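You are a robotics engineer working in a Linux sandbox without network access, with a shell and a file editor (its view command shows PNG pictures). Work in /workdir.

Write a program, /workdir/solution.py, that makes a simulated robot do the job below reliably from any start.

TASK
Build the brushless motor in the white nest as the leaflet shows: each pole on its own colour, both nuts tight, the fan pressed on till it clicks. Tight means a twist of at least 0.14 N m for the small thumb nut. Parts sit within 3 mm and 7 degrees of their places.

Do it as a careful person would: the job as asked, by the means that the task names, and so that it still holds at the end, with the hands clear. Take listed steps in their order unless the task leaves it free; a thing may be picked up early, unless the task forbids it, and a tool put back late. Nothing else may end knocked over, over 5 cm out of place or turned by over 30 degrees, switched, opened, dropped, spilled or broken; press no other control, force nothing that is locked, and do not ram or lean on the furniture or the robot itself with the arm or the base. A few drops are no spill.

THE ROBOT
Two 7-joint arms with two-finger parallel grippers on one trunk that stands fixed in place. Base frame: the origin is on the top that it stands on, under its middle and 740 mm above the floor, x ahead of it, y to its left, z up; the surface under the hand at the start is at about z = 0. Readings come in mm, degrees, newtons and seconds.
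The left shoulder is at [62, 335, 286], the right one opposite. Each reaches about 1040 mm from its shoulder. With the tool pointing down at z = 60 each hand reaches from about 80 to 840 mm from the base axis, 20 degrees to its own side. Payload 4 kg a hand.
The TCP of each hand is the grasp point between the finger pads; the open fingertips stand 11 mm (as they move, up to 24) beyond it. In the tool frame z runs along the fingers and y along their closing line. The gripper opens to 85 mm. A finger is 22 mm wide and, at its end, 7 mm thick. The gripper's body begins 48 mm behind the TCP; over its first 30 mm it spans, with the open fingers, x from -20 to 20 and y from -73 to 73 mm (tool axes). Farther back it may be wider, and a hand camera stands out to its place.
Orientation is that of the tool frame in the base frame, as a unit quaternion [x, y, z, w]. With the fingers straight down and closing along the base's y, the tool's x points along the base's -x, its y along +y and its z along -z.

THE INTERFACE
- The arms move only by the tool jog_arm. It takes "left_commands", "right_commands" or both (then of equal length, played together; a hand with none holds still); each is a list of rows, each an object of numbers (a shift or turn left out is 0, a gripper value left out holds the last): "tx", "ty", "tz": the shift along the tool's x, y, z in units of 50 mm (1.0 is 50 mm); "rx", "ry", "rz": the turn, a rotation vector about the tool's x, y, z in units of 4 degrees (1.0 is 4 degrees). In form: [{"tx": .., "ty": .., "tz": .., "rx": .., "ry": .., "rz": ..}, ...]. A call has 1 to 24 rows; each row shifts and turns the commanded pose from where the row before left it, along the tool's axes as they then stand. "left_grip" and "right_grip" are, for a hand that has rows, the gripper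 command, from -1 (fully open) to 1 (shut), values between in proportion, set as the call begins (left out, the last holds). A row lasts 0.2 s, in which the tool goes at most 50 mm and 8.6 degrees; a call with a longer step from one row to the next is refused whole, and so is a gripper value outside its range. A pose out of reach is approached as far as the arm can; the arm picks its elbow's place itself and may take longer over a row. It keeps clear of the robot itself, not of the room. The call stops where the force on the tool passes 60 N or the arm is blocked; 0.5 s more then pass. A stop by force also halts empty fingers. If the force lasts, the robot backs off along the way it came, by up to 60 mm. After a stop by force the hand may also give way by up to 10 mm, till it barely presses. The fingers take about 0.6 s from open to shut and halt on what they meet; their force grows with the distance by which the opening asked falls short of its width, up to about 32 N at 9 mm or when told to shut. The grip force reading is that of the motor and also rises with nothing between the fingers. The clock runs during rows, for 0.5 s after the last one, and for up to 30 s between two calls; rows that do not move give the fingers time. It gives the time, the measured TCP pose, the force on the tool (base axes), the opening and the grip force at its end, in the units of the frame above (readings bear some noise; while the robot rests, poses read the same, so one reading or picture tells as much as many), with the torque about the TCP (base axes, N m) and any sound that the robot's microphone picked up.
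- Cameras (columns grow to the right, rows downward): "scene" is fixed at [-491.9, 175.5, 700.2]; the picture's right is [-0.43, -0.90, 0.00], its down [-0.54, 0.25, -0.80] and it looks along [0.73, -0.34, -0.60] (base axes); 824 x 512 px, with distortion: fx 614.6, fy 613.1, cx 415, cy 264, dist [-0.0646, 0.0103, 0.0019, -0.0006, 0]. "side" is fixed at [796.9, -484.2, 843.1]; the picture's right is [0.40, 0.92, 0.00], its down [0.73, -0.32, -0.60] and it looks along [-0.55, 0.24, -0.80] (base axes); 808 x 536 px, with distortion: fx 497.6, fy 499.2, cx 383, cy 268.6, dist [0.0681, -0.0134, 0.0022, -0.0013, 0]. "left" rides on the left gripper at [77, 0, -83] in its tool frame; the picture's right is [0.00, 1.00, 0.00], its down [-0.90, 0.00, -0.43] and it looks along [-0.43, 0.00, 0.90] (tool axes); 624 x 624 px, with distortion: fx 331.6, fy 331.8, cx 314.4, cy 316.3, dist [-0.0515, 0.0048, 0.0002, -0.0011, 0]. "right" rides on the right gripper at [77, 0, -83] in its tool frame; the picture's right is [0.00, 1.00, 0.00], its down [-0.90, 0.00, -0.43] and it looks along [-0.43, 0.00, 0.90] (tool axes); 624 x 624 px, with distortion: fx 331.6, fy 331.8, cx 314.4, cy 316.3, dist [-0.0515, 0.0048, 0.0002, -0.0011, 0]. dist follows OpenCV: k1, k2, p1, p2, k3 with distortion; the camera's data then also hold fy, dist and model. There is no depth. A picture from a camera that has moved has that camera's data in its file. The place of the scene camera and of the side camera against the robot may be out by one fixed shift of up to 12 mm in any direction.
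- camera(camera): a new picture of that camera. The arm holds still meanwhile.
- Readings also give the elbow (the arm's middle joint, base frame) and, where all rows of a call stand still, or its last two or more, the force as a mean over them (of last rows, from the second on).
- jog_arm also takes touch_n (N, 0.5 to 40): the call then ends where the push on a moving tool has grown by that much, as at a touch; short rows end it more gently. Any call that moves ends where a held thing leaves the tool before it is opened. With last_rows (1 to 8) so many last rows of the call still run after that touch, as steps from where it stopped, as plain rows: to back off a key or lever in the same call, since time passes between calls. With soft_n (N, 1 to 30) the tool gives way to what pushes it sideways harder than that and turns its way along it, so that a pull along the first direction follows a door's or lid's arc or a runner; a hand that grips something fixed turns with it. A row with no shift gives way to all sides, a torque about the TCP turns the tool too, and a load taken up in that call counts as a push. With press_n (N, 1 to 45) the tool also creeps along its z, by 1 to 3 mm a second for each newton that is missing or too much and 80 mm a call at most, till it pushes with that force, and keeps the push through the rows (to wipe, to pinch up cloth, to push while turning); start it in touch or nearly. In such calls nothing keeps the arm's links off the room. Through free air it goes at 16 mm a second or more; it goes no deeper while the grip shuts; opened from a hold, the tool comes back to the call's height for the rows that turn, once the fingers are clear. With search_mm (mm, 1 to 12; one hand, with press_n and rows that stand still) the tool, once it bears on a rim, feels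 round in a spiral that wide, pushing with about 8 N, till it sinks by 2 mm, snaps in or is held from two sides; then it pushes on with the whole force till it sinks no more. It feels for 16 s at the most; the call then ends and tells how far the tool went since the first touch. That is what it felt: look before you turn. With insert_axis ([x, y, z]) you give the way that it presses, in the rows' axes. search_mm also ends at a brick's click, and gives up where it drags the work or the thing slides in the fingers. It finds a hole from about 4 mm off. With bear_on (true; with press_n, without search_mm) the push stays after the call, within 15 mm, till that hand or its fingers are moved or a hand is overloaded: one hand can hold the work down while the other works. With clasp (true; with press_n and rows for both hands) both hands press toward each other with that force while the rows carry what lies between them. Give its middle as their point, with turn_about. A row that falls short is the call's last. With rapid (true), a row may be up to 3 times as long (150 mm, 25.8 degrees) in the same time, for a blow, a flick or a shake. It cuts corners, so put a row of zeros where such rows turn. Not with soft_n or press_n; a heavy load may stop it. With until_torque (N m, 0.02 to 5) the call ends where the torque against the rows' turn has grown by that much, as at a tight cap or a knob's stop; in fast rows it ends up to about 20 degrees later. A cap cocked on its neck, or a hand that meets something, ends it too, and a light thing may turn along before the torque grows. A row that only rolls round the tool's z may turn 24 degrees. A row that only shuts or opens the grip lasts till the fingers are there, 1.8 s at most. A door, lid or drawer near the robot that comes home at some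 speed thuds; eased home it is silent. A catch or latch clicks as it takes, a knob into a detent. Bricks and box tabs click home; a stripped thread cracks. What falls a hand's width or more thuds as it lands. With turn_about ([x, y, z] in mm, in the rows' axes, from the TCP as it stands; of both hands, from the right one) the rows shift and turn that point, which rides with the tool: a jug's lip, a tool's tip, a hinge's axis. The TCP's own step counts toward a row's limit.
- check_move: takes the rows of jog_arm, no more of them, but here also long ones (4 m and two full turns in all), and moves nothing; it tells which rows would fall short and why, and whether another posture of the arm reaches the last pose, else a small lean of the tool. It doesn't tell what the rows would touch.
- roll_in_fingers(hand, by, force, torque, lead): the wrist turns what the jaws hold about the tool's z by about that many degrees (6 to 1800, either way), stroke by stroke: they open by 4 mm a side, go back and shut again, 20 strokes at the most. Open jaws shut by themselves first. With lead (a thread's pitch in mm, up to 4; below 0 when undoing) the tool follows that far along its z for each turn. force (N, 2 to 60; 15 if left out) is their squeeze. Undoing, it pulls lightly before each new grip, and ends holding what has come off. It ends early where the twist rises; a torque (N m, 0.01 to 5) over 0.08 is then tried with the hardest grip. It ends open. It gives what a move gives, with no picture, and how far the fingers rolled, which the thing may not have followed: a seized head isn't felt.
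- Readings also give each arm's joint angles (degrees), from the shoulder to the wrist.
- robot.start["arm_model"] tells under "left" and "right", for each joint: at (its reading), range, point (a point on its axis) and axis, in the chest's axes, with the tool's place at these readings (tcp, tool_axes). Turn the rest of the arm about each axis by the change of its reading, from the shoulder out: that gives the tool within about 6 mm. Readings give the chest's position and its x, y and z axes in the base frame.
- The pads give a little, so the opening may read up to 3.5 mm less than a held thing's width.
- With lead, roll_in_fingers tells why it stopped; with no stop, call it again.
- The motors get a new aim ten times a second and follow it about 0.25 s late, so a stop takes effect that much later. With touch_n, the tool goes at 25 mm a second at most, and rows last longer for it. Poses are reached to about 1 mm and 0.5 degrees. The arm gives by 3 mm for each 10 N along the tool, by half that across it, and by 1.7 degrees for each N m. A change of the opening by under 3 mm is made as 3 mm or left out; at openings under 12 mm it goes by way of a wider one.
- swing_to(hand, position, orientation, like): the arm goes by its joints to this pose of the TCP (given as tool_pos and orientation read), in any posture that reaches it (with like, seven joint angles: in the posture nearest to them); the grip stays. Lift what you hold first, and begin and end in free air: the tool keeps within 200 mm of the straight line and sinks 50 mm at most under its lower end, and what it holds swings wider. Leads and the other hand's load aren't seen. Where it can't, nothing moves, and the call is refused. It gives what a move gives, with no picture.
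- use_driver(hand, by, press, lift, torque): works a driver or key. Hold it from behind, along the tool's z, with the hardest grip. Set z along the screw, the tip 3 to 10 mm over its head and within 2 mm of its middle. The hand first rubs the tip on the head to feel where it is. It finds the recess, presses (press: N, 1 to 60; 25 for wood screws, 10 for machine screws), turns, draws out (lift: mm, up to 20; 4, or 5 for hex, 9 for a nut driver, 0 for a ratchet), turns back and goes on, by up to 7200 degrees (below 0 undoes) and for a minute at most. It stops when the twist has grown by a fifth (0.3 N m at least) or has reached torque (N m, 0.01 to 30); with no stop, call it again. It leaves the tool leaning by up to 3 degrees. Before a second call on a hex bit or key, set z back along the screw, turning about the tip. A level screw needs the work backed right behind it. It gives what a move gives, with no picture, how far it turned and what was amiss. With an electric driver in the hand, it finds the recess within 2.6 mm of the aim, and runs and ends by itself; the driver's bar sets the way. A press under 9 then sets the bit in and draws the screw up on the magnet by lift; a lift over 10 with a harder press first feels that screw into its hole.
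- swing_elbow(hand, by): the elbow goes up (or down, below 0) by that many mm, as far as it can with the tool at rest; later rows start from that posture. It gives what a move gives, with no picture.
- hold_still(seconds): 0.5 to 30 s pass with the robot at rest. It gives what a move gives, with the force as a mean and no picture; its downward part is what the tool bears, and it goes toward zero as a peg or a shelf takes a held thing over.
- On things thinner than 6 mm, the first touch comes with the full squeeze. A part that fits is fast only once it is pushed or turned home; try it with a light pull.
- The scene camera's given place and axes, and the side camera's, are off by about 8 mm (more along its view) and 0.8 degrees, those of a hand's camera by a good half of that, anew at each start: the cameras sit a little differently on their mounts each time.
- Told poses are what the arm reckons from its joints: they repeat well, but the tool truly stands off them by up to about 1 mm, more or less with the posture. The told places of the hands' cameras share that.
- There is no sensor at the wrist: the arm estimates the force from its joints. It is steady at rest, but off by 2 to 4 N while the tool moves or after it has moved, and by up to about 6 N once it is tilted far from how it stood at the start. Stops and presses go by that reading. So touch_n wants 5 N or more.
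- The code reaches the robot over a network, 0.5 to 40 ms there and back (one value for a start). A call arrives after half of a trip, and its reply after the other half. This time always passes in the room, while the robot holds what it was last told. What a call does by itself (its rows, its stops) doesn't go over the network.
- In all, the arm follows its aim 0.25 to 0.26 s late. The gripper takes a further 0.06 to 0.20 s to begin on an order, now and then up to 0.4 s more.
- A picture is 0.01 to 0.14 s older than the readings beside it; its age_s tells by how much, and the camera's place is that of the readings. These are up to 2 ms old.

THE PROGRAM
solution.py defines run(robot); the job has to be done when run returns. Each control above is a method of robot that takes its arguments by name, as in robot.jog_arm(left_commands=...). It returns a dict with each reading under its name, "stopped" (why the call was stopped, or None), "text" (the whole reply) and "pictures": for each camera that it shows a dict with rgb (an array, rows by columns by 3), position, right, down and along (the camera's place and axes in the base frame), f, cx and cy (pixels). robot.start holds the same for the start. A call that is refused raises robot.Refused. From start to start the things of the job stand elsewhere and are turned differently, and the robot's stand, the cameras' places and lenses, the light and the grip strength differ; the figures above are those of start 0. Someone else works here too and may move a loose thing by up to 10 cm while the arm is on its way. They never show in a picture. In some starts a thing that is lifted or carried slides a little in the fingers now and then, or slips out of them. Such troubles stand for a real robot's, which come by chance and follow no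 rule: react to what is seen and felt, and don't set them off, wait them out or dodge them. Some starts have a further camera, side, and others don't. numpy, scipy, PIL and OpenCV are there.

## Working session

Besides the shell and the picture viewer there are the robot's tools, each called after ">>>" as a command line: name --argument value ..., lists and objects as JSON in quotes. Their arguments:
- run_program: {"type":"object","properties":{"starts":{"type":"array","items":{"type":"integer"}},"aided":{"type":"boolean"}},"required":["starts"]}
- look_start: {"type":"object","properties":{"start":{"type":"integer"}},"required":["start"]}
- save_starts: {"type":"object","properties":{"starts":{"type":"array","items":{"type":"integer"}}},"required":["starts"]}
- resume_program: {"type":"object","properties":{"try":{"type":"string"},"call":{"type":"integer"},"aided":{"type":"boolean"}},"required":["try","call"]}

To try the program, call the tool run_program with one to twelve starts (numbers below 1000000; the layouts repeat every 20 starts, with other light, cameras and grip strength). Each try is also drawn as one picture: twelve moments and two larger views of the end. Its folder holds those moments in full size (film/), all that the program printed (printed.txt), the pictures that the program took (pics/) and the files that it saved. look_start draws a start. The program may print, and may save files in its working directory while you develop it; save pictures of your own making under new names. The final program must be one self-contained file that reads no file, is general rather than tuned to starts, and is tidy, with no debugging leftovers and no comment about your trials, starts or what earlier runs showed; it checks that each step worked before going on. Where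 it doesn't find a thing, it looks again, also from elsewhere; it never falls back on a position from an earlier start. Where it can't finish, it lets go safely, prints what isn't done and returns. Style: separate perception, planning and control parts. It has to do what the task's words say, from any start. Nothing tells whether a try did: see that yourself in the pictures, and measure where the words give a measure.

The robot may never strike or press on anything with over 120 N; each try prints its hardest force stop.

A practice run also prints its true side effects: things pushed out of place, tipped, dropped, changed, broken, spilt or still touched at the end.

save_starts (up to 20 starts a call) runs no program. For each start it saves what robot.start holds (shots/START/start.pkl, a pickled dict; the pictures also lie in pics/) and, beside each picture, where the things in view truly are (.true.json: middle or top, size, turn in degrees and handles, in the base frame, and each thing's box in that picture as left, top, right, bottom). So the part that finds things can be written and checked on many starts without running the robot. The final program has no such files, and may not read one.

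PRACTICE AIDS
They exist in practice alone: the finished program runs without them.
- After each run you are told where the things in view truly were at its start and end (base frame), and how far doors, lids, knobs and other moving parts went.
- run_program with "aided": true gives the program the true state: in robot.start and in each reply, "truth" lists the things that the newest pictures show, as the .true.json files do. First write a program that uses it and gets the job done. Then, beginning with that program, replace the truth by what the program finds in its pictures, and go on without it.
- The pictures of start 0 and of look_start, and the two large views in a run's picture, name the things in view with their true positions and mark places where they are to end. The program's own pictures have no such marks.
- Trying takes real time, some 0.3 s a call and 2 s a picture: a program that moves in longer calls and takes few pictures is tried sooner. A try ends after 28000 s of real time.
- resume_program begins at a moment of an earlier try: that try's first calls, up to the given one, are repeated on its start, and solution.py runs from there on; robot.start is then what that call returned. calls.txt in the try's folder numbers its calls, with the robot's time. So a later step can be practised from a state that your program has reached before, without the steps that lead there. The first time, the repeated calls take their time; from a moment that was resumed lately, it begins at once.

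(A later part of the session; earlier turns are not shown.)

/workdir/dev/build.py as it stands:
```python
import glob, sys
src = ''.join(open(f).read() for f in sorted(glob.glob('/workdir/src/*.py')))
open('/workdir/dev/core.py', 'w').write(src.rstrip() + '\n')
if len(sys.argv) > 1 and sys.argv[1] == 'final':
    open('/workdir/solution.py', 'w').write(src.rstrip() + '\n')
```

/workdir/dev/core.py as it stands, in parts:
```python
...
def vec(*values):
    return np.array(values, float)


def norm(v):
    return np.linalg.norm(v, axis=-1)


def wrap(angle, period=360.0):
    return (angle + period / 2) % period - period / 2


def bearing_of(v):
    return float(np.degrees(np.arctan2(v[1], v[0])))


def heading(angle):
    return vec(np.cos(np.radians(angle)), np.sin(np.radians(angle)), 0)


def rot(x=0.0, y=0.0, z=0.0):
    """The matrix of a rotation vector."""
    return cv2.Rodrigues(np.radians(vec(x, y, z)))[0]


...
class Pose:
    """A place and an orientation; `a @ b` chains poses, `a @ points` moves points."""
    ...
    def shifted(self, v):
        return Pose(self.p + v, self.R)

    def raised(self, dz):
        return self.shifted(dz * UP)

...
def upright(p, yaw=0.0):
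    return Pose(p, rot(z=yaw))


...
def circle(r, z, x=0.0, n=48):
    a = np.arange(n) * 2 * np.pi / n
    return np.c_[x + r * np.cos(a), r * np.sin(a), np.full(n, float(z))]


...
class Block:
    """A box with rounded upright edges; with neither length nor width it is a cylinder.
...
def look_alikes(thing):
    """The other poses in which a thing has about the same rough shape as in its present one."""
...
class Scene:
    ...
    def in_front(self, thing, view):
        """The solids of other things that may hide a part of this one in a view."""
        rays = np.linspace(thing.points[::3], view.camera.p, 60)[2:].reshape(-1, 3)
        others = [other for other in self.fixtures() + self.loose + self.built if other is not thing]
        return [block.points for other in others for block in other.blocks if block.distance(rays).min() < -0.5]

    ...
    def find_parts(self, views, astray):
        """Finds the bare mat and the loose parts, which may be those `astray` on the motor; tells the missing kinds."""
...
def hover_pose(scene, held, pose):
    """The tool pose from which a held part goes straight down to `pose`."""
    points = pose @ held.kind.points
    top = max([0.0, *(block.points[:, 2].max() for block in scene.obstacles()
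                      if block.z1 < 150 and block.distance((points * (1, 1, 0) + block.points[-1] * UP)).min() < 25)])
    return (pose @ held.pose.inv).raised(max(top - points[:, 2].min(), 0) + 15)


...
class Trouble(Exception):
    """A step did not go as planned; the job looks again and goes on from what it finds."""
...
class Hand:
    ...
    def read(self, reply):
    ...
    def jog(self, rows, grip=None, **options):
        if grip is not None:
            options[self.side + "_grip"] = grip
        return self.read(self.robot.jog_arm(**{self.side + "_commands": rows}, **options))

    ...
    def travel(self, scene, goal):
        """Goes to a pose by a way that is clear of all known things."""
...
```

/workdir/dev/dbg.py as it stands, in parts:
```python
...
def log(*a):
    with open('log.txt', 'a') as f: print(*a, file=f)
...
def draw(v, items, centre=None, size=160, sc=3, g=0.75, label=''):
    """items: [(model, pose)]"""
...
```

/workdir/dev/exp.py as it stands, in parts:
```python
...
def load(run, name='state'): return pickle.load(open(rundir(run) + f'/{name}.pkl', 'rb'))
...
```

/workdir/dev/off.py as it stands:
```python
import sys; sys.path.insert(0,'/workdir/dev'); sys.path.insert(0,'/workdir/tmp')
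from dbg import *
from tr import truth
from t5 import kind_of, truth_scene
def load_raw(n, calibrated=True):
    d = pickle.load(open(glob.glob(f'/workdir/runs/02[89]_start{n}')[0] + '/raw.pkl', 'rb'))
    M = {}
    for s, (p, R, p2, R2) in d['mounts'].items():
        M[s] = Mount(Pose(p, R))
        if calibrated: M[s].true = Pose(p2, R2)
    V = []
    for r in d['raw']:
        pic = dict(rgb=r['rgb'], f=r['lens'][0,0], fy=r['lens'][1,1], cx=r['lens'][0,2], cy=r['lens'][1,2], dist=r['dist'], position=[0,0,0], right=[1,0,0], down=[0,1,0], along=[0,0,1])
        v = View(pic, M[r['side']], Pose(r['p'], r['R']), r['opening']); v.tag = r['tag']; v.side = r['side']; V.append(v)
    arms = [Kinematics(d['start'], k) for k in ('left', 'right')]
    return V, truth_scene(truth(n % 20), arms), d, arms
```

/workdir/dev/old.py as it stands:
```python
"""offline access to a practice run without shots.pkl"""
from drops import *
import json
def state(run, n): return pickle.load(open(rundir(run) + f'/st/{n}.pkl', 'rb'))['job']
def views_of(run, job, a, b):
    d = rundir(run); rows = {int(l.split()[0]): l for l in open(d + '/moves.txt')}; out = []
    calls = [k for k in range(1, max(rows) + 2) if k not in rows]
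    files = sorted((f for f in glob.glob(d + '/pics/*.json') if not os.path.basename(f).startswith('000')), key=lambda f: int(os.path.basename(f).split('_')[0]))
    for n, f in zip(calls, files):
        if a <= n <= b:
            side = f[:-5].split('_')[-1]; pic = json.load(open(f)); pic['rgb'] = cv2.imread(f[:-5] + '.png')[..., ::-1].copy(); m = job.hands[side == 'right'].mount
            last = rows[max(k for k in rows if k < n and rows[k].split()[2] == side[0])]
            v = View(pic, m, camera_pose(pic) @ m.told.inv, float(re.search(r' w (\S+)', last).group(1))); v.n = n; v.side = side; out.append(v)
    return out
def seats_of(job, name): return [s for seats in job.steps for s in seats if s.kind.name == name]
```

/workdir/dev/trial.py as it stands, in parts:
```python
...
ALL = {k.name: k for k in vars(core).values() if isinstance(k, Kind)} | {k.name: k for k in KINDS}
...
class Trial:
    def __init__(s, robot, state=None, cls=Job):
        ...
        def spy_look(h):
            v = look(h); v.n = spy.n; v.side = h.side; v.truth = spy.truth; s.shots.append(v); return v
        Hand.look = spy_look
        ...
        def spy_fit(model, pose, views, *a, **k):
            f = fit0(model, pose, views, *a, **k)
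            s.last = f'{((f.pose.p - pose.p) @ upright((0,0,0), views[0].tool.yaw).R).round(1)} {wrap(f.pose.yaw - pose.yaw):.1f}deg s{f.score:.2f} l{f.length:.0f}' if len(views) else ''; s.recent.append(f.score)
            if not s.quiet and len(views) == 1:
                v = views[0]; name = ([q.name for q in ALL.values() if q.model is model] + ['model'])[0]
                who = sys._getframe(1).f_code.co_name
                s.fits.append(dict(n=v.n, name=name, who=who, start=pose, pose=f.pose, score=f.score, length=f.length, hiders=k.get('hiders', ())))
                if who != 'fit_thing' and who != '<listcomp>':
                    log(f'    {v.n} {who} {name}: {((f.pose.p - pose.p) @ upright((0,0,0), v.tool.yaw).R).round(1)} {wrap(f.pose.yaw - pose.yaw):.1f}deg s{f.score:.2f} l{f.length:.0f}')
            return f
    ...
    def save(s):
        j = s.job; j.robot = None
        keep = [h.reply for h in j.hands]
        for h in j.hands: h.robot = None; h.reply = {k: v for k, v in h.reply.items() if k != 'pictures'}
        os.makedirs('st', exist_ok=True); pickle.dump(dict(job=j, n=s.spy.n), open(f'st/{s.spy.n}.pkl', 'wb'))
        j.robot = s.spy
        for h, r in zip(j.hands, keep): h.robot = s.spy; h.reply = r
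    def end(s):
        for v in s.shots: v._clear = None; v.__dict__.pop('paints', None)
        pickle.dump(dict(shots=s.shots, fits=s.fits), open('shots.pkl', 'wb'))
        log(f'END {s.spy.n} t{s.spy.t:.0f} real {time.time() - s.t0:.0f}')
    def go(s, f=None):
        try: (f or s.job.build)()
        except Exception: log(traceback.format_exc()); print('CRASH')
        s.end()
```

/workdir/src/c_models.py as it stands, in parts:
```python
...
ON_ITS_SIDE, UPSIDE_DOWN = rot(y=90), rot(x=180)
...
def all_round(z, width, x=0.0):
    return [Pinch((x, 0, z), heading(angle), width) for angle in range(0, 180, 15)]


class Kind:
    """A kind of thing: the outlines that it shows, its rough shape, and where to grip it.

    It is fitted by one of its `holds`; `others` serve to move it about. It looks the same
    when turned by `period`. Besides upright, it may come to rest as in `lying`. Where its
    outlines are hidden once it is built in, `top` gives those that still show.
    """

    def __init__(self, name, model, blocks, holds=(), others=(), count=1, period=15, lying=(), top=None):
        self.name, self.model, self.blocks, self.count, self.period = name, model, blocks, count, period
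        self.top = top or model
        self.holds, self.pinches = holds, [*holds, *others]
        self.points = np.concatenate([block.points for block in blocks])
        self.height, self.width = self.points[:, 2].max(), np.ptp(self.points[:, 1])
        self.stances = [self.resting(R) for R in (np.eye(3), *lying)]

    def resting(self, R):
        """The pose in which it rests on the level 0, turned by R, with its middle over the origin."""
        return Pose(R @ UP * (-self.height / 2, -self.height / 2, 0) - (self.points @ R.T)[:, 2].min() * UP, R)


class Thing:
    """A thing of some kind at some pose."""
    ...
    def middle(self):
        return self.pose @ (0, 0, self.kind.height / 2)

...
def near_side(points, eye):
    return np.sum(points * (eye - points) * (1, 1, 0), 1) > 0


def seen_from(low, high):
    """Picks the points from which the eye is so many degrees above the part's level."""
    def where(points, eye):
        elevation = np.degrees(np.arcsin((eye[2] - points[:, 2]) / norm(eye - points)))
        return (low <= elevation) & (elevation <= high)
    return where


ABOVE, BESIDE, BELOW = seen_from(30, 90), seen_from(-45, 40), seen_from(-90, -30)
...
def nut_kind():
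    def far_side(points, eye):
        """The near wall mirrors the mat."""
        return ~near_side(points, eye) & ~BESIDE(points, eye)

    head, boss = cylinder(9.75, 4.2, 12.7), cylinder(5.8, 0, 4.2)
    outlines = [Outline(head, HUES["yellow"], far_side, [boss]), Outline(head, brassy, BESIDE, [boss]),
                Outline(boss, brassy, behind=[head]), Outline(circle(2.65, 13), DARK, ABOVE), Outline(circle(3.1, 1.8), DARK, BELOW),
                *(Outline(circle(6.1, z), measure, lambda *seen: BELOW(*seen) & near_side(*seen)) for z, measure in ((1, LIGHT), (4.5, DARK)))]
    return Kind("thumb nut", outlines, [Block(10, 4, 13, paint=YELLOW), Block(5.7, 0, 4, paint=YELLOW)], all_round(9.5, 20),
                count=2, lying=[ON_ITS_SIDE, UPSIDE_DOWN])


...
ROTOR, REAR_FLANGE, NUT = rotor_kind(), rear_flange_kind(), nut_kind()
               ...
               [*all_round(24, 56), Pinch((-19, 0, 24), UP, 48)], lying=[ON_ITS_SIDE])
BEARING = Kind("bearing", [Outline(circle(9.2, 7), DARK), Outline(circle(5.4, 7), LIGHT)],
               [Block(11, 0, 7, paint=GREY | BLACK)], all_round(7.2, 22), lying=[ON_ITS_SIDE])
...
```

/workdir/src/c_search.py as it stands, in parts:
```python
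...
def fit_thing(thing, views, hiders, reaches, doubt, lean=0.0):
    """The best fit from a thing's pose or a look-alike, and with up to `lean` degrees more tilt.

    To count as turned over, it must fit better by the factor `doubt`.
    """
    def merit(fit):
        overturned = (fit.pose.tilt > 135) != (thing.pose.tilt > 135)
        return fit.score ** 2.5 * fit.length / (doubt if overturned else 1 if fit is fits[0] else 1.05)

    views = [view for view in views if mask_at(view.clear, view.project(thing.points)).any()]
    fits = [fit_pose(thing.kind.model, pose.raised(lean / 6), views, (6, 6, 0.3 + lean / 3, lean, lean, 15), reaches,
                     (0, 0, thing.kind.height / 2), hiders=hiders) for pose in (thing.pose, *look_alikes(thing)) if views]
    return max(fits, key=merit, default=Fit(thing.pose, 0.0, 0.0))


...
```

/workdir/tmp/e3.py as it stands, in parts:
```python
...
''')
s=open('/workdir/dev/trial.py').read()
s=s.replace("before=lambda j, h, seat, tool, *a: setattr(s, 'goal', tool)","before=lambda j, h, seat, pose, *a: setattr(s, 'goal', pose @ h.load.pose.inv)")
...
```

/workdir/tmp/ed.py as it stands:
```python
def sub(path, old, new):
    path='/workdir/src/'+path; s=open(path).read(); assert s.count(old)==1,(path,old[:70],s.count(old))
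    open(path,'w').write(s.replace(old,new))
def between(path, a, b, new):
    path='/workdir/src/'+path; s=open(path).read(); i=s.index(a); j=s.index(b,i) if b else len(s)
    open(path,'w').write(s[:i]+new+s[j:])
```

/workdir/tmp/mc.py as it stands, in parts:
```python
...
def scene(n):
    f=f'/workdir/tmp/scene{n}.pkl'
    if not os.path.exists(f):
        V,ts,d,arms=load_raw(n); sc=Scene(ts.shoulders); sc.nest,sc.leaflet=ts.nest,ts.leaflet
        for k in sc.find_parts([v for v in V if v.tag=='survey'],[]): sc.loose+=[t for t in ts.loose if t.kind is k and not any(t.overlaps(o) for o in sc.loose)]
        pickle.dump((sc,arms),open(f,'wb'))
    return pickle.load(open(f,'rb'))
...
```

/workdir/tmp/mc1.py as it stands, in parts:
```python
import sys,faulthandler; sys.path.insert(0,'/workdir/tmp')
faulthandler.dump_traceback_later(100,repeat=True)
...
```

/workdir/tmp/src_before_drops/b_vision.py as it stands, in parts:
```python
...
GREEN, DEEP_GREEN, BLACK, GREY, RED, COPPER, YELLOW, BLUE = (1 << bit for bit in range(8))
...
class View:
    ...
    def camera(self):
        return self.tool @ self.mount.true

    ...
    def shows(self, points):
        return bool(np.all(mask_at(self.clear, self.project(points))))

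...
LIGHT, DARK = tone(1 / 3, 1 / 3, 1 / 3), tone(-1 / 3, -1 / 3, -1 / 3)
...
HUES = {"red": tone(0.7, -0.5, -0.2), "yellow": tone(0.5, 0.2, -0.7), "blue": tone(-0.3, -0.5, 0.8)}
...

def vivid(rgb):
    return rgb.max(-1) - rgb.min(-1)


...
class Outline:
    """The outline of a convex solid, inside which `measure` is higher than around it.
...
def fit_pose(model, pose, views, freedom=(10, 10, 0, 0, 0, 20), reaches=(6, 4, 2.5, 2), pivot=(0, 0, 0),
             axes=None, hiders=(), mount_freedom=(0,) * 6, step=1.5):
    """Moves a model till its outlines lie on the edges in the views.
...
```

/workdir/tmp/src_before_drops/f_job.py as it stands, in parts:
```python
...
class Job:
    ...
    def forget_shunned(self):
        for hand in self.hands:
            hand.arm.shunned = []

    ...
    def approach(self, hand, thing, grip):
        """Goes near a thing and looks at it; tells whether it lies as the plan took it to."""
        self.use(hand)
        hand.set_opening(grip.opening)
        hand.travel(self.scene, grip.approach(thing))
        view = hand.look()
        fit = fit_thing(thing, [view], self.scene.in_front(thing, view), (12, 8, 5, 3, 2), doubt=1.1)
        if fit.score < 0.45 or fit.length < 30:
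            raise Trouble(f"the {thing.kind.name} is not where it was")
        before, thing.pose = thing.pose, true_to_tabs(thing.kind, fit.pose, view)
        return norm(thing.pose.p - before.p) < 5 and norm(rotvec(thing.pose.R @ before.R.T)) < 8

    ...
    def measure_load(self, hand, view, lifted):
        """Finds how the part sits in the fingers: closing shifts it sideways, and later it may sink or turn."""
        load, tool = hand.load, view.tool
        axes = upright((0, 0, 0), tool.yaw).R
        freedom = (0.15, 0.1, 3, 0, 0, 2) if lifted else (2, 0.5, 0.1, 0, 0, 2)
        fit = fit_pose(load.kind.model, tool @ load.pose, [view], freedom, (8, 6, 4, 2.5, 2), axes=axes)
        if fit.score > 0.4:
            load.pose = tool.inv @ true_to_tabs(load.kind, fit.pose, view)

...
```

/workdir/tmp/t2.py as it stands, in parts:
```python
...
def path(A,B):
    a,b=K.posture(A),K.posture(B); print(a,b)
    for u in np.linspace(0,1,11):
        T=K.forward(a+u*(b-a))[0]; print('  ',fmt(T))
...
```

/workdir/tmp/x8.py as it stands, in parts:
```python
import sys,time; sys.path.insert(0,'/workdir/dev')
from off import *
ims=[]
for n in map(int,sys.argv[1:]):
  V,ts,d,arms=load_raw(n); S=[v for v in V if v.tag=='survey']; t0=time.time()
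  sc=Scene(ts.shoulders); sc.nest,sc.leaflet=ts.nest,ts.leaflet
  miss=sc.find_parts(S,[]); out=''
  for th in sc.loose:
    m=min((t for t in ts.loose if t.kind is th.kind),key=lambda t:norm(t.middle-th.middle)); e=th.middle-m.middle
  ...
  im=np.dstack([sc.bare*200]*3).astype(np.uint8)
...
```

```bash
cd /workdir; cat > tmp/e1.py <<'EOF'
import sys; sys.path.insert(0,'/workdir/tmp')
from ed import *
f='/workdir/src/c_models.py'
sub(f,'''    when turned by `period`. Besides upright, it may come to rest as in `lying`. Where its
    outlines are hidden once it is built in, `top` gives those that still show.
    """

    def __init__(self, name, model, blocks, holds=(), others=(), count=1, period=15, lying=(), top=None):
        self.name, self.model, self.blocks, self.count, self.period = name, model, blocks, count, period
        self.top = top or model
''','''    when turned by `period`. Besides upright, it may come to rest as in `lying`. Where other
    outlines show once it is built in, or when it lies on its side, `top` and `side` give them.
    """

    def __init__(self, name, model, blocks, holds=(), others=(), count=1, period=15, lying=(), top=None, side=None):
        self.name, self.model, self.blocks, self.count, self.period = name, model, blocks, count, period
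        self.top, self.side = top or model, side or model
''')
sub(f,'''    def resting(self, R):''','''    def outlines(self, pose):
        return self.side if 45 < pose.tilt < 135 else self.model

    def resting(self, R):''')
sub(f,'''    outlines = [Outline(head, HUES["yellow"], far_side, [boss]), Outline(head, brassy, BESIDE, [boss]),
                Outline(boss, brassy, behind=[head]), Outline(circle(2.65, 13), DARK, ABOVE), Outline(circle(3.1, 1.8), DARK, BELOW),
                *(Outline(circle(6.1, z), measure, lambda *seen: BELOW(*seen) & near_side(*seen)) for z, measure in ((1, LIGHT), (4.5, DARK)))]
    return Kind("thumb nut", outlines, [Block(10, 4, 13, paint=YELLOW), Block(5.7, 0, 4, paint=YELLOW)], all_round(9.5, 20),
                count=2, lying=[ON_ITS_SIDE, UPSIDE_DOWN])''','''    outlines = [Outline(head, HUES["yellow"], far_side, [boss]), Outline(head, brassy, BESIDE, [boss]),
                Outline(boss, brassy, behind=[head]), Outline(circle(2.65, 13), DARK, ABOVE), Outline(circle(3.1, 1.8), DARK, BELOW),
                *(Outline(circle(6.1, z), measure, lambda *seen: BELOW(*seen) & near_side(*seen)) for z, measure in ((1, LIGHT), (4.5, DARK)))]
    return Kind("thumb nut", outlines, [Block(10, 4, 13, paint=YELLOW), Block(5.7, 0, 4, paint=YELLOW)], all_round(9.5, 20),
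                count=2, lying=[ON_ITS_SIDE, UPSIDE_DOWN], side=[Outline(head, olive, behind=[boss]), Outline(boss, olive, behind=[head])])''')
f='/workdir/src/b_vision.py'
sub(f,'''def vivid(rgb):''','''def olive(rgb):
    return 200 * (rgb @ vec(1, 1, -2)) / (np.abs(rgb.sum(-1)) + 20)


def vivid(rgb):''')
sub('/workdir/src/c_search.py','fit_pose(thing.kind.model, pose.raised(lean / 6)','fit_pose(thing.kind.outlines(pose), pose.raised(lean / 6)')
sub('/workdir/src/f_job.py','fit_pose(load.kind.model, tool @ load.pose,','fit_pose(load.kind.outlines(tool @ load.pose), tool @ load.pose,')
EOF
python3 tmp/e1.py; python3 dev/build.py; cat > tmp/w14.py <<'EOF'
import sys; sys.path.insert(0,'/workdir/dev')
from old import *
data=[]
for run,n,a,b,c,yaw in((163,246,210,246,(475,-421,10),-98),(169,247,212,247,(395,-209,10),-65)):
    job=state(f'039_start{run}',n)
    data+=[(v,c,yaw) for v in views_of(f'039_start{run}',job,a,b) if norm(v.camera.p-c)<200]
out=[]
for v,c,yaw in data:
    f=fit_thing(Thing(NUT,upright((c[0]+1,c[1]-1,0),yaw+15)@NUT.stances[1]),[v],[],(12,8,5,3,2),1.1)
    out.append(f'{wrap(bearing_of(f.pose.R[:,2])-yaw):.0f}/{100*f.score:.0f}' if 45<f.pose.tilt<135 else f'T{f.pose.tilt:.0f}/{100*f.score:.0f}')
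print(*out)
ims=[]
for run,n,a,b,c,yaw in((164,446,407,446,(402,-13,11),-97),(171,448,410,448,(519,77,11),0)):
    job=state(f'039_start{run}',n)
    V=[v for v in views_of(f'039_start{run}',job,a,b) if v.shows(np.array([c]))]
    V=sorted(V,key=lambda v:norm(v.camera.p-c))[:5]
    ims+=[draw(v,[([],Pose())],centre=c,size=50,sc=5) for v in V]
save(ims,5)
EOF
python3 tmp/w14.py
```

```text
-122/50 87/65 137/63 85/62 37/65 83/62 93/87 -143/63 95/85 -133/70 -39/59 86/65 -142/56 94/82 -142/59 94/77 -142/57 80/56 129/51 84/75Traceback (most recent call last):
  File "/workdir/tmp/e1.py", line 4, in <module>
    sub(f,'''    when turned by `period`. Besides upright, it may come to rest as in `lying`. Where its
    ~~~^^^^^^^^^^^^^^^^^^^^^^^^^^^^^^^^^^^^^^^^^^^^^^^^^^^^^^^^^^^^^^^^^^^^^^^^^^^^^^^^^^^^^^^^^^^^^^^^
        outlines are hidden once it is built in, `top` gives those that still show.
        ^^^^^^^^^^^^^^^^^^^^^^^^^^^^^^^^^^^^^^^^^^^^^^^^^^^^^^^^^^^^^^^^^^^^^^^^^^^
    ...<11 lines>...
            self.top, self.side = top or model, side or model
            ^^^^^^^^^^^^^^^^^^^^^^^^^^^^^^^^^^^^^^^^^^^^^^^^^
    ''')
    ^^^^
  File "/workdir/tmp/ed.py", line 2, in sub
    path='/workdir/src/'+path; s=open(path).read(); assert s.count(old)==1,(path,old[:70],s.count(old))
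                                 ~~~~^^^^^^
FileNotFoundError: [Errno 2] No such file or directory: '/workdir/src//workdir/src/c_models.py'
```

View /workdir/tmp/a.png

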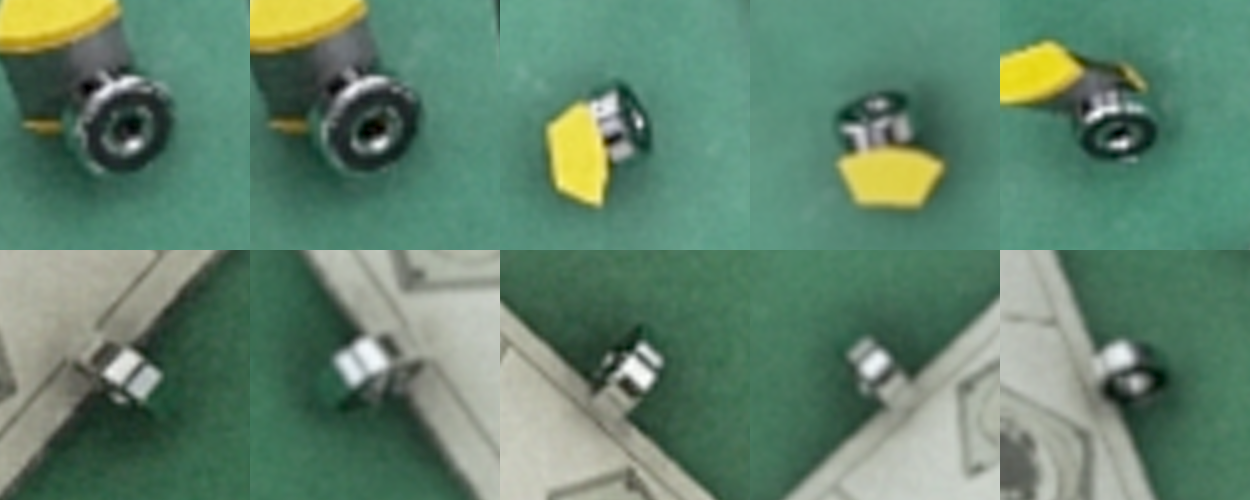

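```bash
cd /workdir; sed -i 's#/workdir/src/##' tmp/e1.py; cat >> tmp/e1.py <<'EOF'
sub('c_models.py','''BEARING = Kind("bearing", [Outline(circle(9.2, 7), DARK), Outline(circle(5.4, 7), LIGHT)],''',
'''BEARING = Kind("bearing", [Outline(circle(r, z), measure, where) for r, measure in ((9.2, DARK), (5.4, LIGHT))
                           for z, where in ((7, seen_from(20, 90)), (0, seen_from(-90, -20)))],''')
EOF
python3 tmp/e1.py; python3 dev/build.py; python3 tmp/w14.py; cat > tmp/w15.py <<'EOF'
import sys; sys.path.insert(0,'/workdir/dev')
from old import *
CASES=dict(rotor=(171,221,222,261,'rotor',(294,142,11,90)),ring=(171,526,527,564,'connection ring',(344,164,10,20)),
 b1=(164,407,407,446,'bearing',(402,-13,11,113)),b2=(171,409,410,448,'bearing',(519,77,11,90)))
for key in sys.argv[1:]:
    run,n,a,b,name,tr=CASES[key]; run=f'039_start{run}'; job=state(run,n); V=views_of(run,job,a,b); t0=time.time()
    miss=job.scene.find_parts(V,[])
    print(key,len(V),'missing',[k.name for k in miss],[(t.middle.round(),round(t.pose.tilt)) for t in job.scene.loose if t.kind.name==name],tr,f'{time.time()-t0:.0f}s',flush=True)
EOF
python3 tmp/w15.py rotor ring b1 b2; ls runs/039_start161/st | tr '\n' ' '; grep -nE "^(DROP|FOUND|parts)" runs/039_start161/log.txt | cut -c1-150 | tail -12
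```

```text
-104/81 88/74 87/83 87/72 86/87 -52/71 92/88 87/78 95/81 88/83 86/75 85/71 89/81 93/81 86/79 93/84 85/81 82/56 85/77 86/80
rotor 16 missing [] [(array([294., 142.,  12.]), 90)] (294, 142, 11, 90) 61s
ring 16 missing ['bearing'] [(array([344., 165.,  11.]), 20)] (344, 164, 10, 20) 63s
b1 16 missing ['bearing'] [] (402, -13, 11, 113) 64s
b2 16 missing ['bearing'] [] (519, 77, 11, 90) 60s
1018.pkl 103.pkl 1030.pkl 1032.pkl 1071.pkl 1083.pkl 1095.pkl 1133.pkl 117.pkl 155.pkl 209.pkl 220.pkl 227.pkl 267.pkl 289.pkl 329.pkl 374.pkl 385.pkl 425.pkl 464.pkl 502.pkl 516.pkl 533.pkl 547.pkl 587.pkl 599.pkl 610.pkl 617.pkl 655.pkl 658.pkl 698.pkl 70.pkl 729.pkl 768.pkl 807.pkl 818.pkl 832.pkl 849.pkl 863.pkl 89.pkl 901.pkl 941.pkl 979.pkl 192:FOUND fan [] truth [([161.0, 86.0, 8.0], 173, 176.0)]
195:parts 941 missing ['front flange', 'fan'] lying [('rotor', array([ 444., -111.,   12.]))]
196:FOUND fan [] truth [([161.0, 86.0, 8.0], 173, 176.0)]
199:parts 979 missing ['front flange', 'fan'] lying [('rotor', array([ 444., -110.,   12.]))]
200:FOUND fan [] truth [([161.0, 86.0, 8.0], 173, 176.0)]
204:parts 1018 missing ['front flange', 'fan'] lying [('rotor', array([ 444., -111.,   12.]))]
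205:FOUND rear flange [([443.0, -281.0, 5.0], 0)] truth [([442.0, -281.0, 5.0], 0, -118.0)]
216:parts 1071 missing ['front flange', 'fan'] lying [('rotor', array([ 444., -110.,   12.]))]
217:FOUND rear flange [([438.0, -279.0, 5.0], 0)] truth [([438.0, -279.0, 5.0], 0, -119.0)]
227:FOUND front flange [] truth [([179.0, 40.0, 43.0], 18, 23.0)]
230:parts 1133 missing ['front flange', 'fan'] lying [('rotor', array([ 444., -110.,   12.]))]
231:FOUND front flange [] truth [([179.0, 40.0, 43.0], 18, 23.0)]
```

```bash
cd /workdir; for d in runs/03[0-8]_start*; do echo "$(basename $d) $(grep -hE '^PRINT' $d/log.txt | cut -c7-75 | tr '\n' '|')"; done | cut -c1-330; grep -c . runs/039*/log.txt; grep -hE "slipped" runs/039*/log.txt
```

```text
030_start81 221 Trouble: the blue pole slipped out of the fingers|271 Trouble: it found no way there; nothing moved|626 The motor is built.|
030_start84 446 Trouble: the nut does not get tight|508 Trouble: no thumb nut was found that a hand can take|548 Trouble: no thumb nut was found that a hand can take|586 Trouble: no thumb nut was found that a hand can take|625 Trouble: no thumb nut was found that a hand can take|664 Trouble: no thumb nut was found that a hand ca
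031_start86 
031_start88 
032_start102 238 Trouble: a yellow pole is not in its seat|289 Trouble: it found no way there; nothing moved|354 Trouble: no clear way was found|356 Trouble: no clear way was found|440 Trouble: no yellow pole was found that a hand can take|487 Trouble: no yellow pole was found that a hand can take|534 Trouble: no yellow pole was
032_start103 393 Trouble: the rear flange is not where it was|520 Trouble: the fingers did not close on the thumb nut|580 Trouble: the fingers did not close on the thumb nut|638 Trouble: the fingers did not close on the thumb nut|698 Trouble: the fingers did not close on the thumb nut|757 Trouble: the fingers did not close on th
033_start103 
034_start105 82 Trouble: no clear way was found|84 Trouble: no clear way was found|588 Trouble: the fan is not where it was|707 The motor is built.|
034_start111 313 Trouble: the connection ring is not where it was|562 Trouble: the thumb nut would not come into a good grip|622 Trouble: the thumb nut would not come into a good grip|680 Trouble: the thumb nut would not come into a good grip|740 Trouble: the thumb nut would not come into a good grip|799 Trouble: the thumb nut w
034_start113 151 Trouble: no clear way was found|220 Trouble: the fingers did not close on the red pole|390 Trouble: no clear way was found|553 Trouble: no housing was found that a hand can take|883 The motor is built.|
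034_start116 474 Trouble: the rear flange would not come into a good grip|675 Trouble: the fan is not where it was|766 The motor is built.|
034_start122 202 Trouble: the yellow pole slipped out of the fingers|528 Trouble: the rear flange does not go into its seat|758 The motor is built.|
034_start123 
035_start140 388 Trouble: the rear flange is not where it was|642 The motor is built.|
035_start146 253 Trouble: the rotor slipped out of the fingers|301 Trouble: the rotor is not where it was|351 Trouble: the rotor is not where it was|705 The motor is built.|
035_start147 609 The motor is built.|
035_start149 269 Trouble: a yellow pole is not in its seat|317 Trouble: no yellow pole was found that a hand can take|368 Trouble: no yellow pole was found that a hand can take|416 Trouble: no yellow pole was found that a hand can take|467 Trouble: no yellow pole was found that a hand can take|517 Trouble: no yellow pole was fou
035_start152 614 The motor is built.|
035_start157 590 The motor is built.|
036_start149 
037_start149 
038_start148 108 Trouble: the yellow pole slipped out of the fingers|312 Trouble: no yellow pole was found that a hand can take|359 Trouble: no yellow pole was found that a hand can take|404 Trouble: no yellow pole was found that a hand can take|451 Trouble: no yellow pole was found that a hand can take|497 Trouble: no yellow po
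038_start150 83 Trouble: the front flange slipped out of the fingers|660 The motor is built.|
038_start154 583 The motor is built.|
038_start155 323 Trouble: the fingers did not close on the bearing|622 The motor is built.|
038_start158 443 Trouble: the rear flange is not where it was|661 The motor is built.|
038_start159 396 Trouble: the thumb nut is not where it was|604 The motor is built.|
runs/039_start161/log.txt:233
runs/039_start163/log.txt:385
runs/039_start164/log.txt:214
runs/039_start169/log.txt:387
runs/039_start171/log.txt:161
runs/039_start177/log.txt:251
PRINT 289 the red pole slipped out of the fingers
PRINT 1032 the rear flange slipped out of the fingers
PRINT 168 the thumb nut slipped out of the fingers
PRINT 381 the red pole slipped out of the fingers
PRINT 1059 the fan slipped out of the fingers
PRINT 83 before drop the thumb nut slipped out of the fingers
PRINT 478 the bearing slipped out of the fingers
PRINT 531 the bearing slipped out of the fingers
```

```bash
cd /workdir; sed -n 1,40p tmp/t5.py; cat tmp/w4.py | head -30; cat tmp/u13.py | head -30; ls -la runs/03[458]*/shots.pkl | awk '{print $5/1e6, $9}' | tr '\n' ' '; df -h /workdir | tail -1
```

```text
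import sys,time; sys.path.insert(0,'/workdir/dev'); sys.path.insert(0,'/workdir/tmp')
from dbg import *
from tr import truth
def kind_of(name):
    for k in KINDS:
        if k.name.split()[-1]==name.split()[-1] and (k.name.split()[0]==name.split()[0] or name.split()[-1] not in('pole','flange')): return k
def truth_scene(T, arms):
    sc=Scene([a.shoulder for a in arms])
    for t in T:
        if 'leaf' in t['name']: sc.leaflet=upright([*t['centre'][:2],0],t['yaw']+90)@Pose((-96,0,0)); continue
        k=kind_of(t['name']); R=rot(z=t['yaw'])
        if t['tilt']>20: R=R@rot(y=t['tilt'])
        h=k.points[:,2].max(); sc.loose.append(Thing(k,Pose(np.array(t['centre'])-R@[0,0,h/2],R) if t['tilt']>20 else upright([*t['centre'][:2],t['foot_top_z'][0]],t['yaw'])))
        if k is ROTOR:
            b=t['yaw']+90; sc.stand=upright([*t['centre'][:2],0]); sc.nest=upright(sc.stand.p-rot(z=b)@[95,125,0],b+90)
    return sc
if __name__=='__main__':
  for i in range(20):
    s=pickle.load(open(f'shots/{i}/start.pkl','rb')); arms=[Kinematics(s,k) for k in('left','right')]
    sc=truth_scene(truth(i),arms); t0=time.time(); out=''
    for th in sc.loose:
        best=[]
        for arm in arms:
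            c=[r[0] for g in grips_on(th,th.kind.holds,(0,)) if (r:=grip_cost(sc,arm,th,g))] if th.stands else []
            best.append(min(c) if c else None)
        if all(b is None or b>10 for b in best):
            c=[(round(r[0],1),arm.sign,g.pitch,g.pinch.width) for arm in arms for g in grips_on(th,th.kind.pinches,PITCHES) if (r:=grip_cost(sc,arm,th,g))]
            out+=f" {th.kind.name}{th.pose.p[:2].astype(int)}{'' if th.stands else ' LYING'} {[b and round(b) for b in best]} any:{[tuple(map(float,x)) for x in sorted(c)[:1]]};"
    print(i,round(time.time()-t0,1),out)
import sys; sys.path.insert(0,'/workdir/dev')
from trial import *
name,who=sys.argv[1:3]; size=int(sys.argv[3]); out=[]
for d in sorted(sum((glob.glob(f'/workdir/runs/{a}*') for a in sys.argv[4:]),[])):
    D=pickle.load(open(d+'/shots.pkl','rb')); S={v.n:v for v in D['shots']}
    best={}
    for f in D['fits']:
        if name in f['name'] and (f['who']==who or who=='look' and f['who'] in('fit_thing','<listcomp>')):
            if f['n'] not in best or f['score']>best[f['n']]['score']: best[f['n']]=f
    for n,f in best.items():
        v=S[n]; v._clear=None; out.append((d[-3:],v,f))
pickle.dump(out,open(f'/workdir/tmp/{name.replace(" ","_")}_{who}.pkl','wb'))
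out.sort(key=lambda x:x[2]['score'])
ims=[draw(v,[(ALL[f['name']].model,f['pose'])],f['pose']@(0,0,6),size=size,sc=280/size,label=f"{d} {f['n']} {f['score']:.2f}") for d,v,f in out[:8]+out[-4:]]
for d,v,f in out[:8]+out[-4:]: print(d,f['n'],residuals(ALL[f['name']].model,[(v,f['pose'],f['hiders'])]))
save(ims,4)
import sys,time,collections; sys.path.insert(0,'/workdir/dev')
from off import *
class H:
    def __init__(s,arm): s.arm=arm; s.joints=arm.posture(pointing_down(arm.shoulder+400*heading(-40*arm.sign),180-40*arm.sign).at_height(300)); s.pose=arm.forward(s.joints)[0]
for n in map(int,sys.argv[1:]):
  V,ts,d,arms=load_raw(n); S=[v for v in V if v.tag=='survey']
  sc=Scene(ts.shoulders); sc.nest,sc.leaflet=ts.nest,ts.leaflet
  miss=sc.find_parts(S,[]); hands=[H(a) for a in arms]; busy=hands[0]; out=f'{n} {[k.name for k in miss] or ""}'; T=0
  for k in miss: sc.loose+=[t for t in ts.loose if t.kind is k and not any(t.overlaps(o) for o in sc.loose)]
  for step in leaflet_steps(list(PAINTS)):
    step=list(step)
    while step:
      t0=time.time(); p=plan_carry(sc,hands,busy,[q for q in step if not q.late] or step); dt=time.time()-t0; T+=dt
      if p is None: out+=f' | NONE {step[0].kind.name} {dt:.0f}s'; break
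      busy=p.hand; seat=p.thing; p.final=p.seat
      if not p.final or p.cost>30: out+=f' | {seat.kind.name} {p.hand.arm.sign} {p.thing.middle[:2].astype(int)}->{p.pose.p[:2].astype(int)} t{p.pose.tilt:.0f} pitch{p.grip.pitch} w{p.grip.pinch.width}/{p.grip.opening:.0f} c{p.cost:.0f} {dt:.0f}s'
      if p.final: sc.loose.remove(p.thing); sc.seated[p.seat]=Thing(seat.kind,p.pose); step.remove(p.seat)
      sh=sum(len(a.shunned) for a in arms); out+=f' (shun {sh} {seat.kind.name})'*(sh>0)
      for a in arms: a.shunned=[]
      p.thing.pose=landing(seat.kind,p.pose)
  print(out,f'[{T:.0f}s]',flush=True)
157.616 runs/034_start105/shots.pkl 239.44 runs/034_start111/shots.pkl 211.491 runs/034_start113/shots.pkl 162.31 runs/034_start116/shots.pkl 161.192 runs/034_start122/shots.pkl 137.712 runs/035_start140/shots.pkl 175.214 runs/035_start146/shots.pkl 116.638 runs/035_start147/shots.pkl 187.565 runs/035_start149/shots.pkl 115.469 runs/035_start152/shots.pkl 110.786 runs/035_start157/shots.pkl 200.393 runs/038_start148/shots.pkl 140.055 runs/038_start150/shots.pkl 110.782 runs/038_start154/shots.pkl 129.512 runs/038_start155/shots.pkl 140.06 runs/038_start158/shots.pkl 130.684 runs/038_start159/shots.pkl /dev/vda        252G   12G   70G  15% /
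```

```bash
cd /workdir; cat > tmp/w16.py <<'EOF'
"""collect approach views with the pose found then; check the present fit_thing on them"""
import sys; sys.path.insert(0,'/workdir/dev')
from trial import *
F='/workdir/tmp/looks.pkl'
if not os.path.exists(F):
    out=[]
    for d in sorted(glob.glob('/workdir/runs/03[58]_start*')):
        D=pickle.load(open(d+'/shots.pkl','rb')); S={v.n:v for v in D['shots']}; best={}
        for f in D['fits']:
            if f['who'] in('fit_thing','<listcomp>') and f['name'] in ALL:
                if f['n'] not in best or f['score']**2.5*f['length']>best[f['n']]['score']**2.5*best[f['n']]['length']: best[f['n']]=f
        out+=[(d[-3:],S[n],f) for n,f in best.items() if f['score']>.45]
    pickle.dump(out,open(F,'wb'))
out=pickle.load(open(F,'rb')); rng=np.random.default_rng(0); res={}
for d,v,f in out:
    k=ALL[f['name']]; th=Thing(k,f['pose'].shifted(rng.normal(0,1.2,3)*(1,1,0)))
    t=min([t for t in v.truth if k.name.split()[-1] in t['name']],key=lambda t:norm(t['centre']-th.middle))
    ms=[]
    for pose in (th.pose,*look_alikes(th)):
        g=fit_pose(k.outlines(pose),pose,[v],(6,6,.3,0,0,15),(12,8,5,3,2),(0,0,k.height/2),hiders=f['hiders']); ms.append((g.score**2.5*g.length,g.score,g.pose.tilt))
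    rival=max(ms[1:],default=(0,0,0)); r=rival[0]/max(ms[0][0],1e-6)
    res.setdefault(k.name.split()[-1] if 'pole' in k.name else k.name,[]).append((r,ms[0][1]))
    if r>.8 and abs(rival[2]-th.pose.tilt)>5 or abs(t['tilt']-th.pose.tilt)>10: print(d,f['n'],k.name,f'tilt {th.pose.tilt:.0f} true {t["tilt"]:.0f} s{ms[0][1]:.2f} rival tilt {rival[2]:.0f} s{rival[1]:.2f} ratio {r:.2f}')
for k,r in res.items(): r=np.array(r); print(k,len(r),'ratio',np.percentile(r[:,0],[50,90,100]).round(2),'score',np.percentile(r[:,1],[0,10,50]).round(2))
EOF
time python3 tmp/w16.py
```

```text
149 317 yellow pole tilt 0 true 25 s0.94 rival tilt 180 s0.44 ratio 0.22
149 368 yellow pole tilt 0 true 25 s0.69 rival tilt 180 s0.44 ratio 0.45
149 416 yellow pole tilt 0 true 25 s0.97 rival tilt 180 s0.44 ratio 0.19
149 467 yellow pole tilt 0 true 25 s0.85 rival tilt 180 s0.43 ratio 0.26
149 517 yellow pole tilt 0 true 25 s0.93 rival tilt 180 s0.41 ratio 0.19
152 216 blue pole tilt 180 true 0 s0.94 rival tilt 0 s1.00 ratio 0.87
152 271 blue pole tilt 0 true 0 s1.00 rival tilt 180 s0.84 ratio 0.83
152 274 blue pole tilt 0 true 0 s1.00 rival tilt 180 s0.85 ratio 0.88
155 563 fan tilt 0 true 0 s0.61 rival tilt 180 s0.41 ratio 0.92
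158 161 yellow pole tilt 0 true 0 s1.00 rival tilt 180 s0.86 ratio 0.91
158 209 red pole tilt 0 true 0 s0.99 rival tilt 180 s0.85 ratio 0.84
158 257 blue pole tilt 0 true 0 s0.94 rival tilt 180 s0.76 ratio 0.82
front flange 16 ratio [0. 0. 0.] score [0.66 0.68 0.78]
pole 90 ratio [0.62 0.78 0.91] score [0.69 0.94 1.  ]
rotor 11 ratio [0. 0. 0.] score [0.73 0.74 0.77]
connection ring 14 ratio [0.09 0.12 0.2 ] score [0.83 0.84 0.95]
housing 11 ratio [0. 0. 0.] score [0.9  0.91 0.95]
bearing 12 ratio [0. 0. 0.] score [0.58 0.8  1.  ]
rear flange 10 ratio [0.35 0.39 0.39] score [0.95 0.95 1.  ]
thumb nut 20 ratio [0.18 0.23 0.25] score [0.62 0.94 0.99]
fan 13 ratio [0.2  0.26 0.92] score [0.61 0.78 0.99]
real	0m7.072s
user	0m5.503s
sys	0m1.746s
```

```bash
cd /workdir; cat > tmp/e2.py <<'EOF'
import sys; sys.path.insert(0,'/workdir/tmp')
from ed import *
sub('f_job.py','''        fit = fit_thing(thing, [view], self.scene.in_front(thing, view), (12, 8, 5, 3, 2), doubt=1.1)
''','''        doubt = 1.3 if grip.pitch > -25 else 3      # from low down, a part looks much the same either way up
        fit = fit_thing(thing, [view], self.scene.in_front(thing, view), (12, 8, 5, 3, 2), doubt)
''')
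EOF
python3 tmp/e2.py; python3 dev/build.py
python3 - <<'EOF'
s=open('/workdir/dev/trial.py').read()
s=s.replace("v.truth = spy.truth; s.shots.append(v); return v","s.shots.append((spy.n, h.side, h.pose, h.opening, h.mount.true, spy.truth)); return v")
s=s.replace("""        for v in s.shots: v._clear = None; v.__dict__.pop('paints', None)
        pickle.dump(dict(shots=s.shots, fits=s.fits), open('shots.pkl', 'wb'))""","""        pickle.dump(dict(shots=s.shots, fits=s.fits), open('light.pkl', 'wb'))""")
s=s.replace("([q.name for q in ALL.values() if q.model is model] + ['model'])[0]","([q.name for q in ALL.values() if q.model is model or q.side is model] + ['model'])[0]")
open('/workdir/dev/trial.py','w').write(s)
EOF
cat > dev/drops2.py <<'EOF'
"""Practice only: the whole job, but a few parts are let fall on their way to test the recovery."""
from trial import *
SETS = [['thumb nut', 'connection ring', 'rotor'], ['thumb nut', 'fan', 'housing'], ['connection ring', 'bearing', 'rear flange'],
        ['thumb nut', 'fan', 'rotor'], ['connection ring', 'fan', 'bearing'], ['thumb nut', 'housing', 'rear flange']]
class Drops2(Job):
    names = None
    def build(s):
        if s.names is None:
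            n = int(os.getcwd().split('start')[-1].split('/')[0]); s.names = list(s.sets.get(n, [])); s.rng = np.random.default_rng(n)
        Job.build(s)
    def put_in(s, hand, seat, pose):
        if seat.kind.name not in s.names: return Job.put_in(s, hand, seat, pose)
        s.names.remove(seat.kind.name); rng = s.rng
        hover = hover_pose(s.scene, hand.load, pose); a = hand.pose
        for _ in range(20):
            p = a.p + rng.uniform(0.1, 0.7) * (hover.p - a.p); p[2] = max(a.p[2] + 30, rng.uniform(90, 190))
            if norm(p[:2] - s.scene.nest.p[:2]) < 90: continue
            try: hand.travel(s.scene, Pose(p, rot(*(rng.uniform(0, 8) * heading(rng.uniform(0, 360)))) @ a.R)); break
            except NoWay: pass
        d = hover.p - a.p; d = (d / norm(d) * (1, 1, 0) * rng.uniform(3, 10)) @ hand.pose.R / 50
        hand.load = None; log('DROP', s.robot.n, seat.kind.name, hand.pose.p.round())
        hand.jog([dict(tx=d[0], ty=d[1], tz=d[2])] * 4 + [{}] * 4, grip=float(np.clip(1 - (hand.opening + 12) / 42.5, -1, 1)))
        hand.aim = hand.pose; s.forget_shunned()
        raise Trouble('dropped ' + seat.kind.name)
EOF
cat > solution.py <<'EOF'
import sys
sys.path.insert(0, '/workdir/dev')
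from drops2 import *
def run(robot):
    Drops2.sets = dict(zip((181, 183, 184, 189, 191, 193), SETS))
    Trial(robot, cls=Drops2).go()
EOF
python3 -c "
import sys; sys.path.insert(0,'/workdir/dev'); import drops2"; ls runs/039_start161 | head -20; grep -n "getcwd\|cwd" -r dev/*.py | head -3; (time python3 tmp/x8.py 60 63 64 71 73 ) 2>&1 | tail -12
```

```text
log.txt
moves.txt
pics
printed.txt
solution.py
st
dev/drops2.py:9:            n = int(os.getcwd().split('start')[-1].split('/')[0]); s.names = list(s.sets.get(n, [])); s.rng = np.random.default_rng(n)
dev/exp.py:8:def start_no(): return int(re.search(r'start(\d+)', os.getcwd()).group(1))
60 31.6s   [([256.0, 470.0], [88.0, 126.0]), ([-48.0, 707.0], [51.0, 110.0])]
63 34.6s   [([715.0, 548.0], [136.0, 73.0]), ([715.0, -445.0], [123.0, 73.0])]
64 42.8s   yellow pole[ 1.4 -2.4  0.2]-0 [([715.0, 553.0], [139.0, 73.0]), ([714.0, -448.0], [124.0, 74.0])]
71 58.7s   blue pole[ 0.9 -0.9  3.3]-1 yellow pole[ 2.5 -0.9  0.3]0 [([716.0, 522.0], [110.0, 72.0]), ([714.0, -444.0], [122.0, 74.0])]
73 48.0s   red pole[-0.4  0.5  0. ]6 [([621.0, 544.0], [136.0, 81.0]), ([642.0, -429.0], [100.0, 136.0])]

real	3m36.364s
user	3m35.629s
sys	0m1.768s
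```

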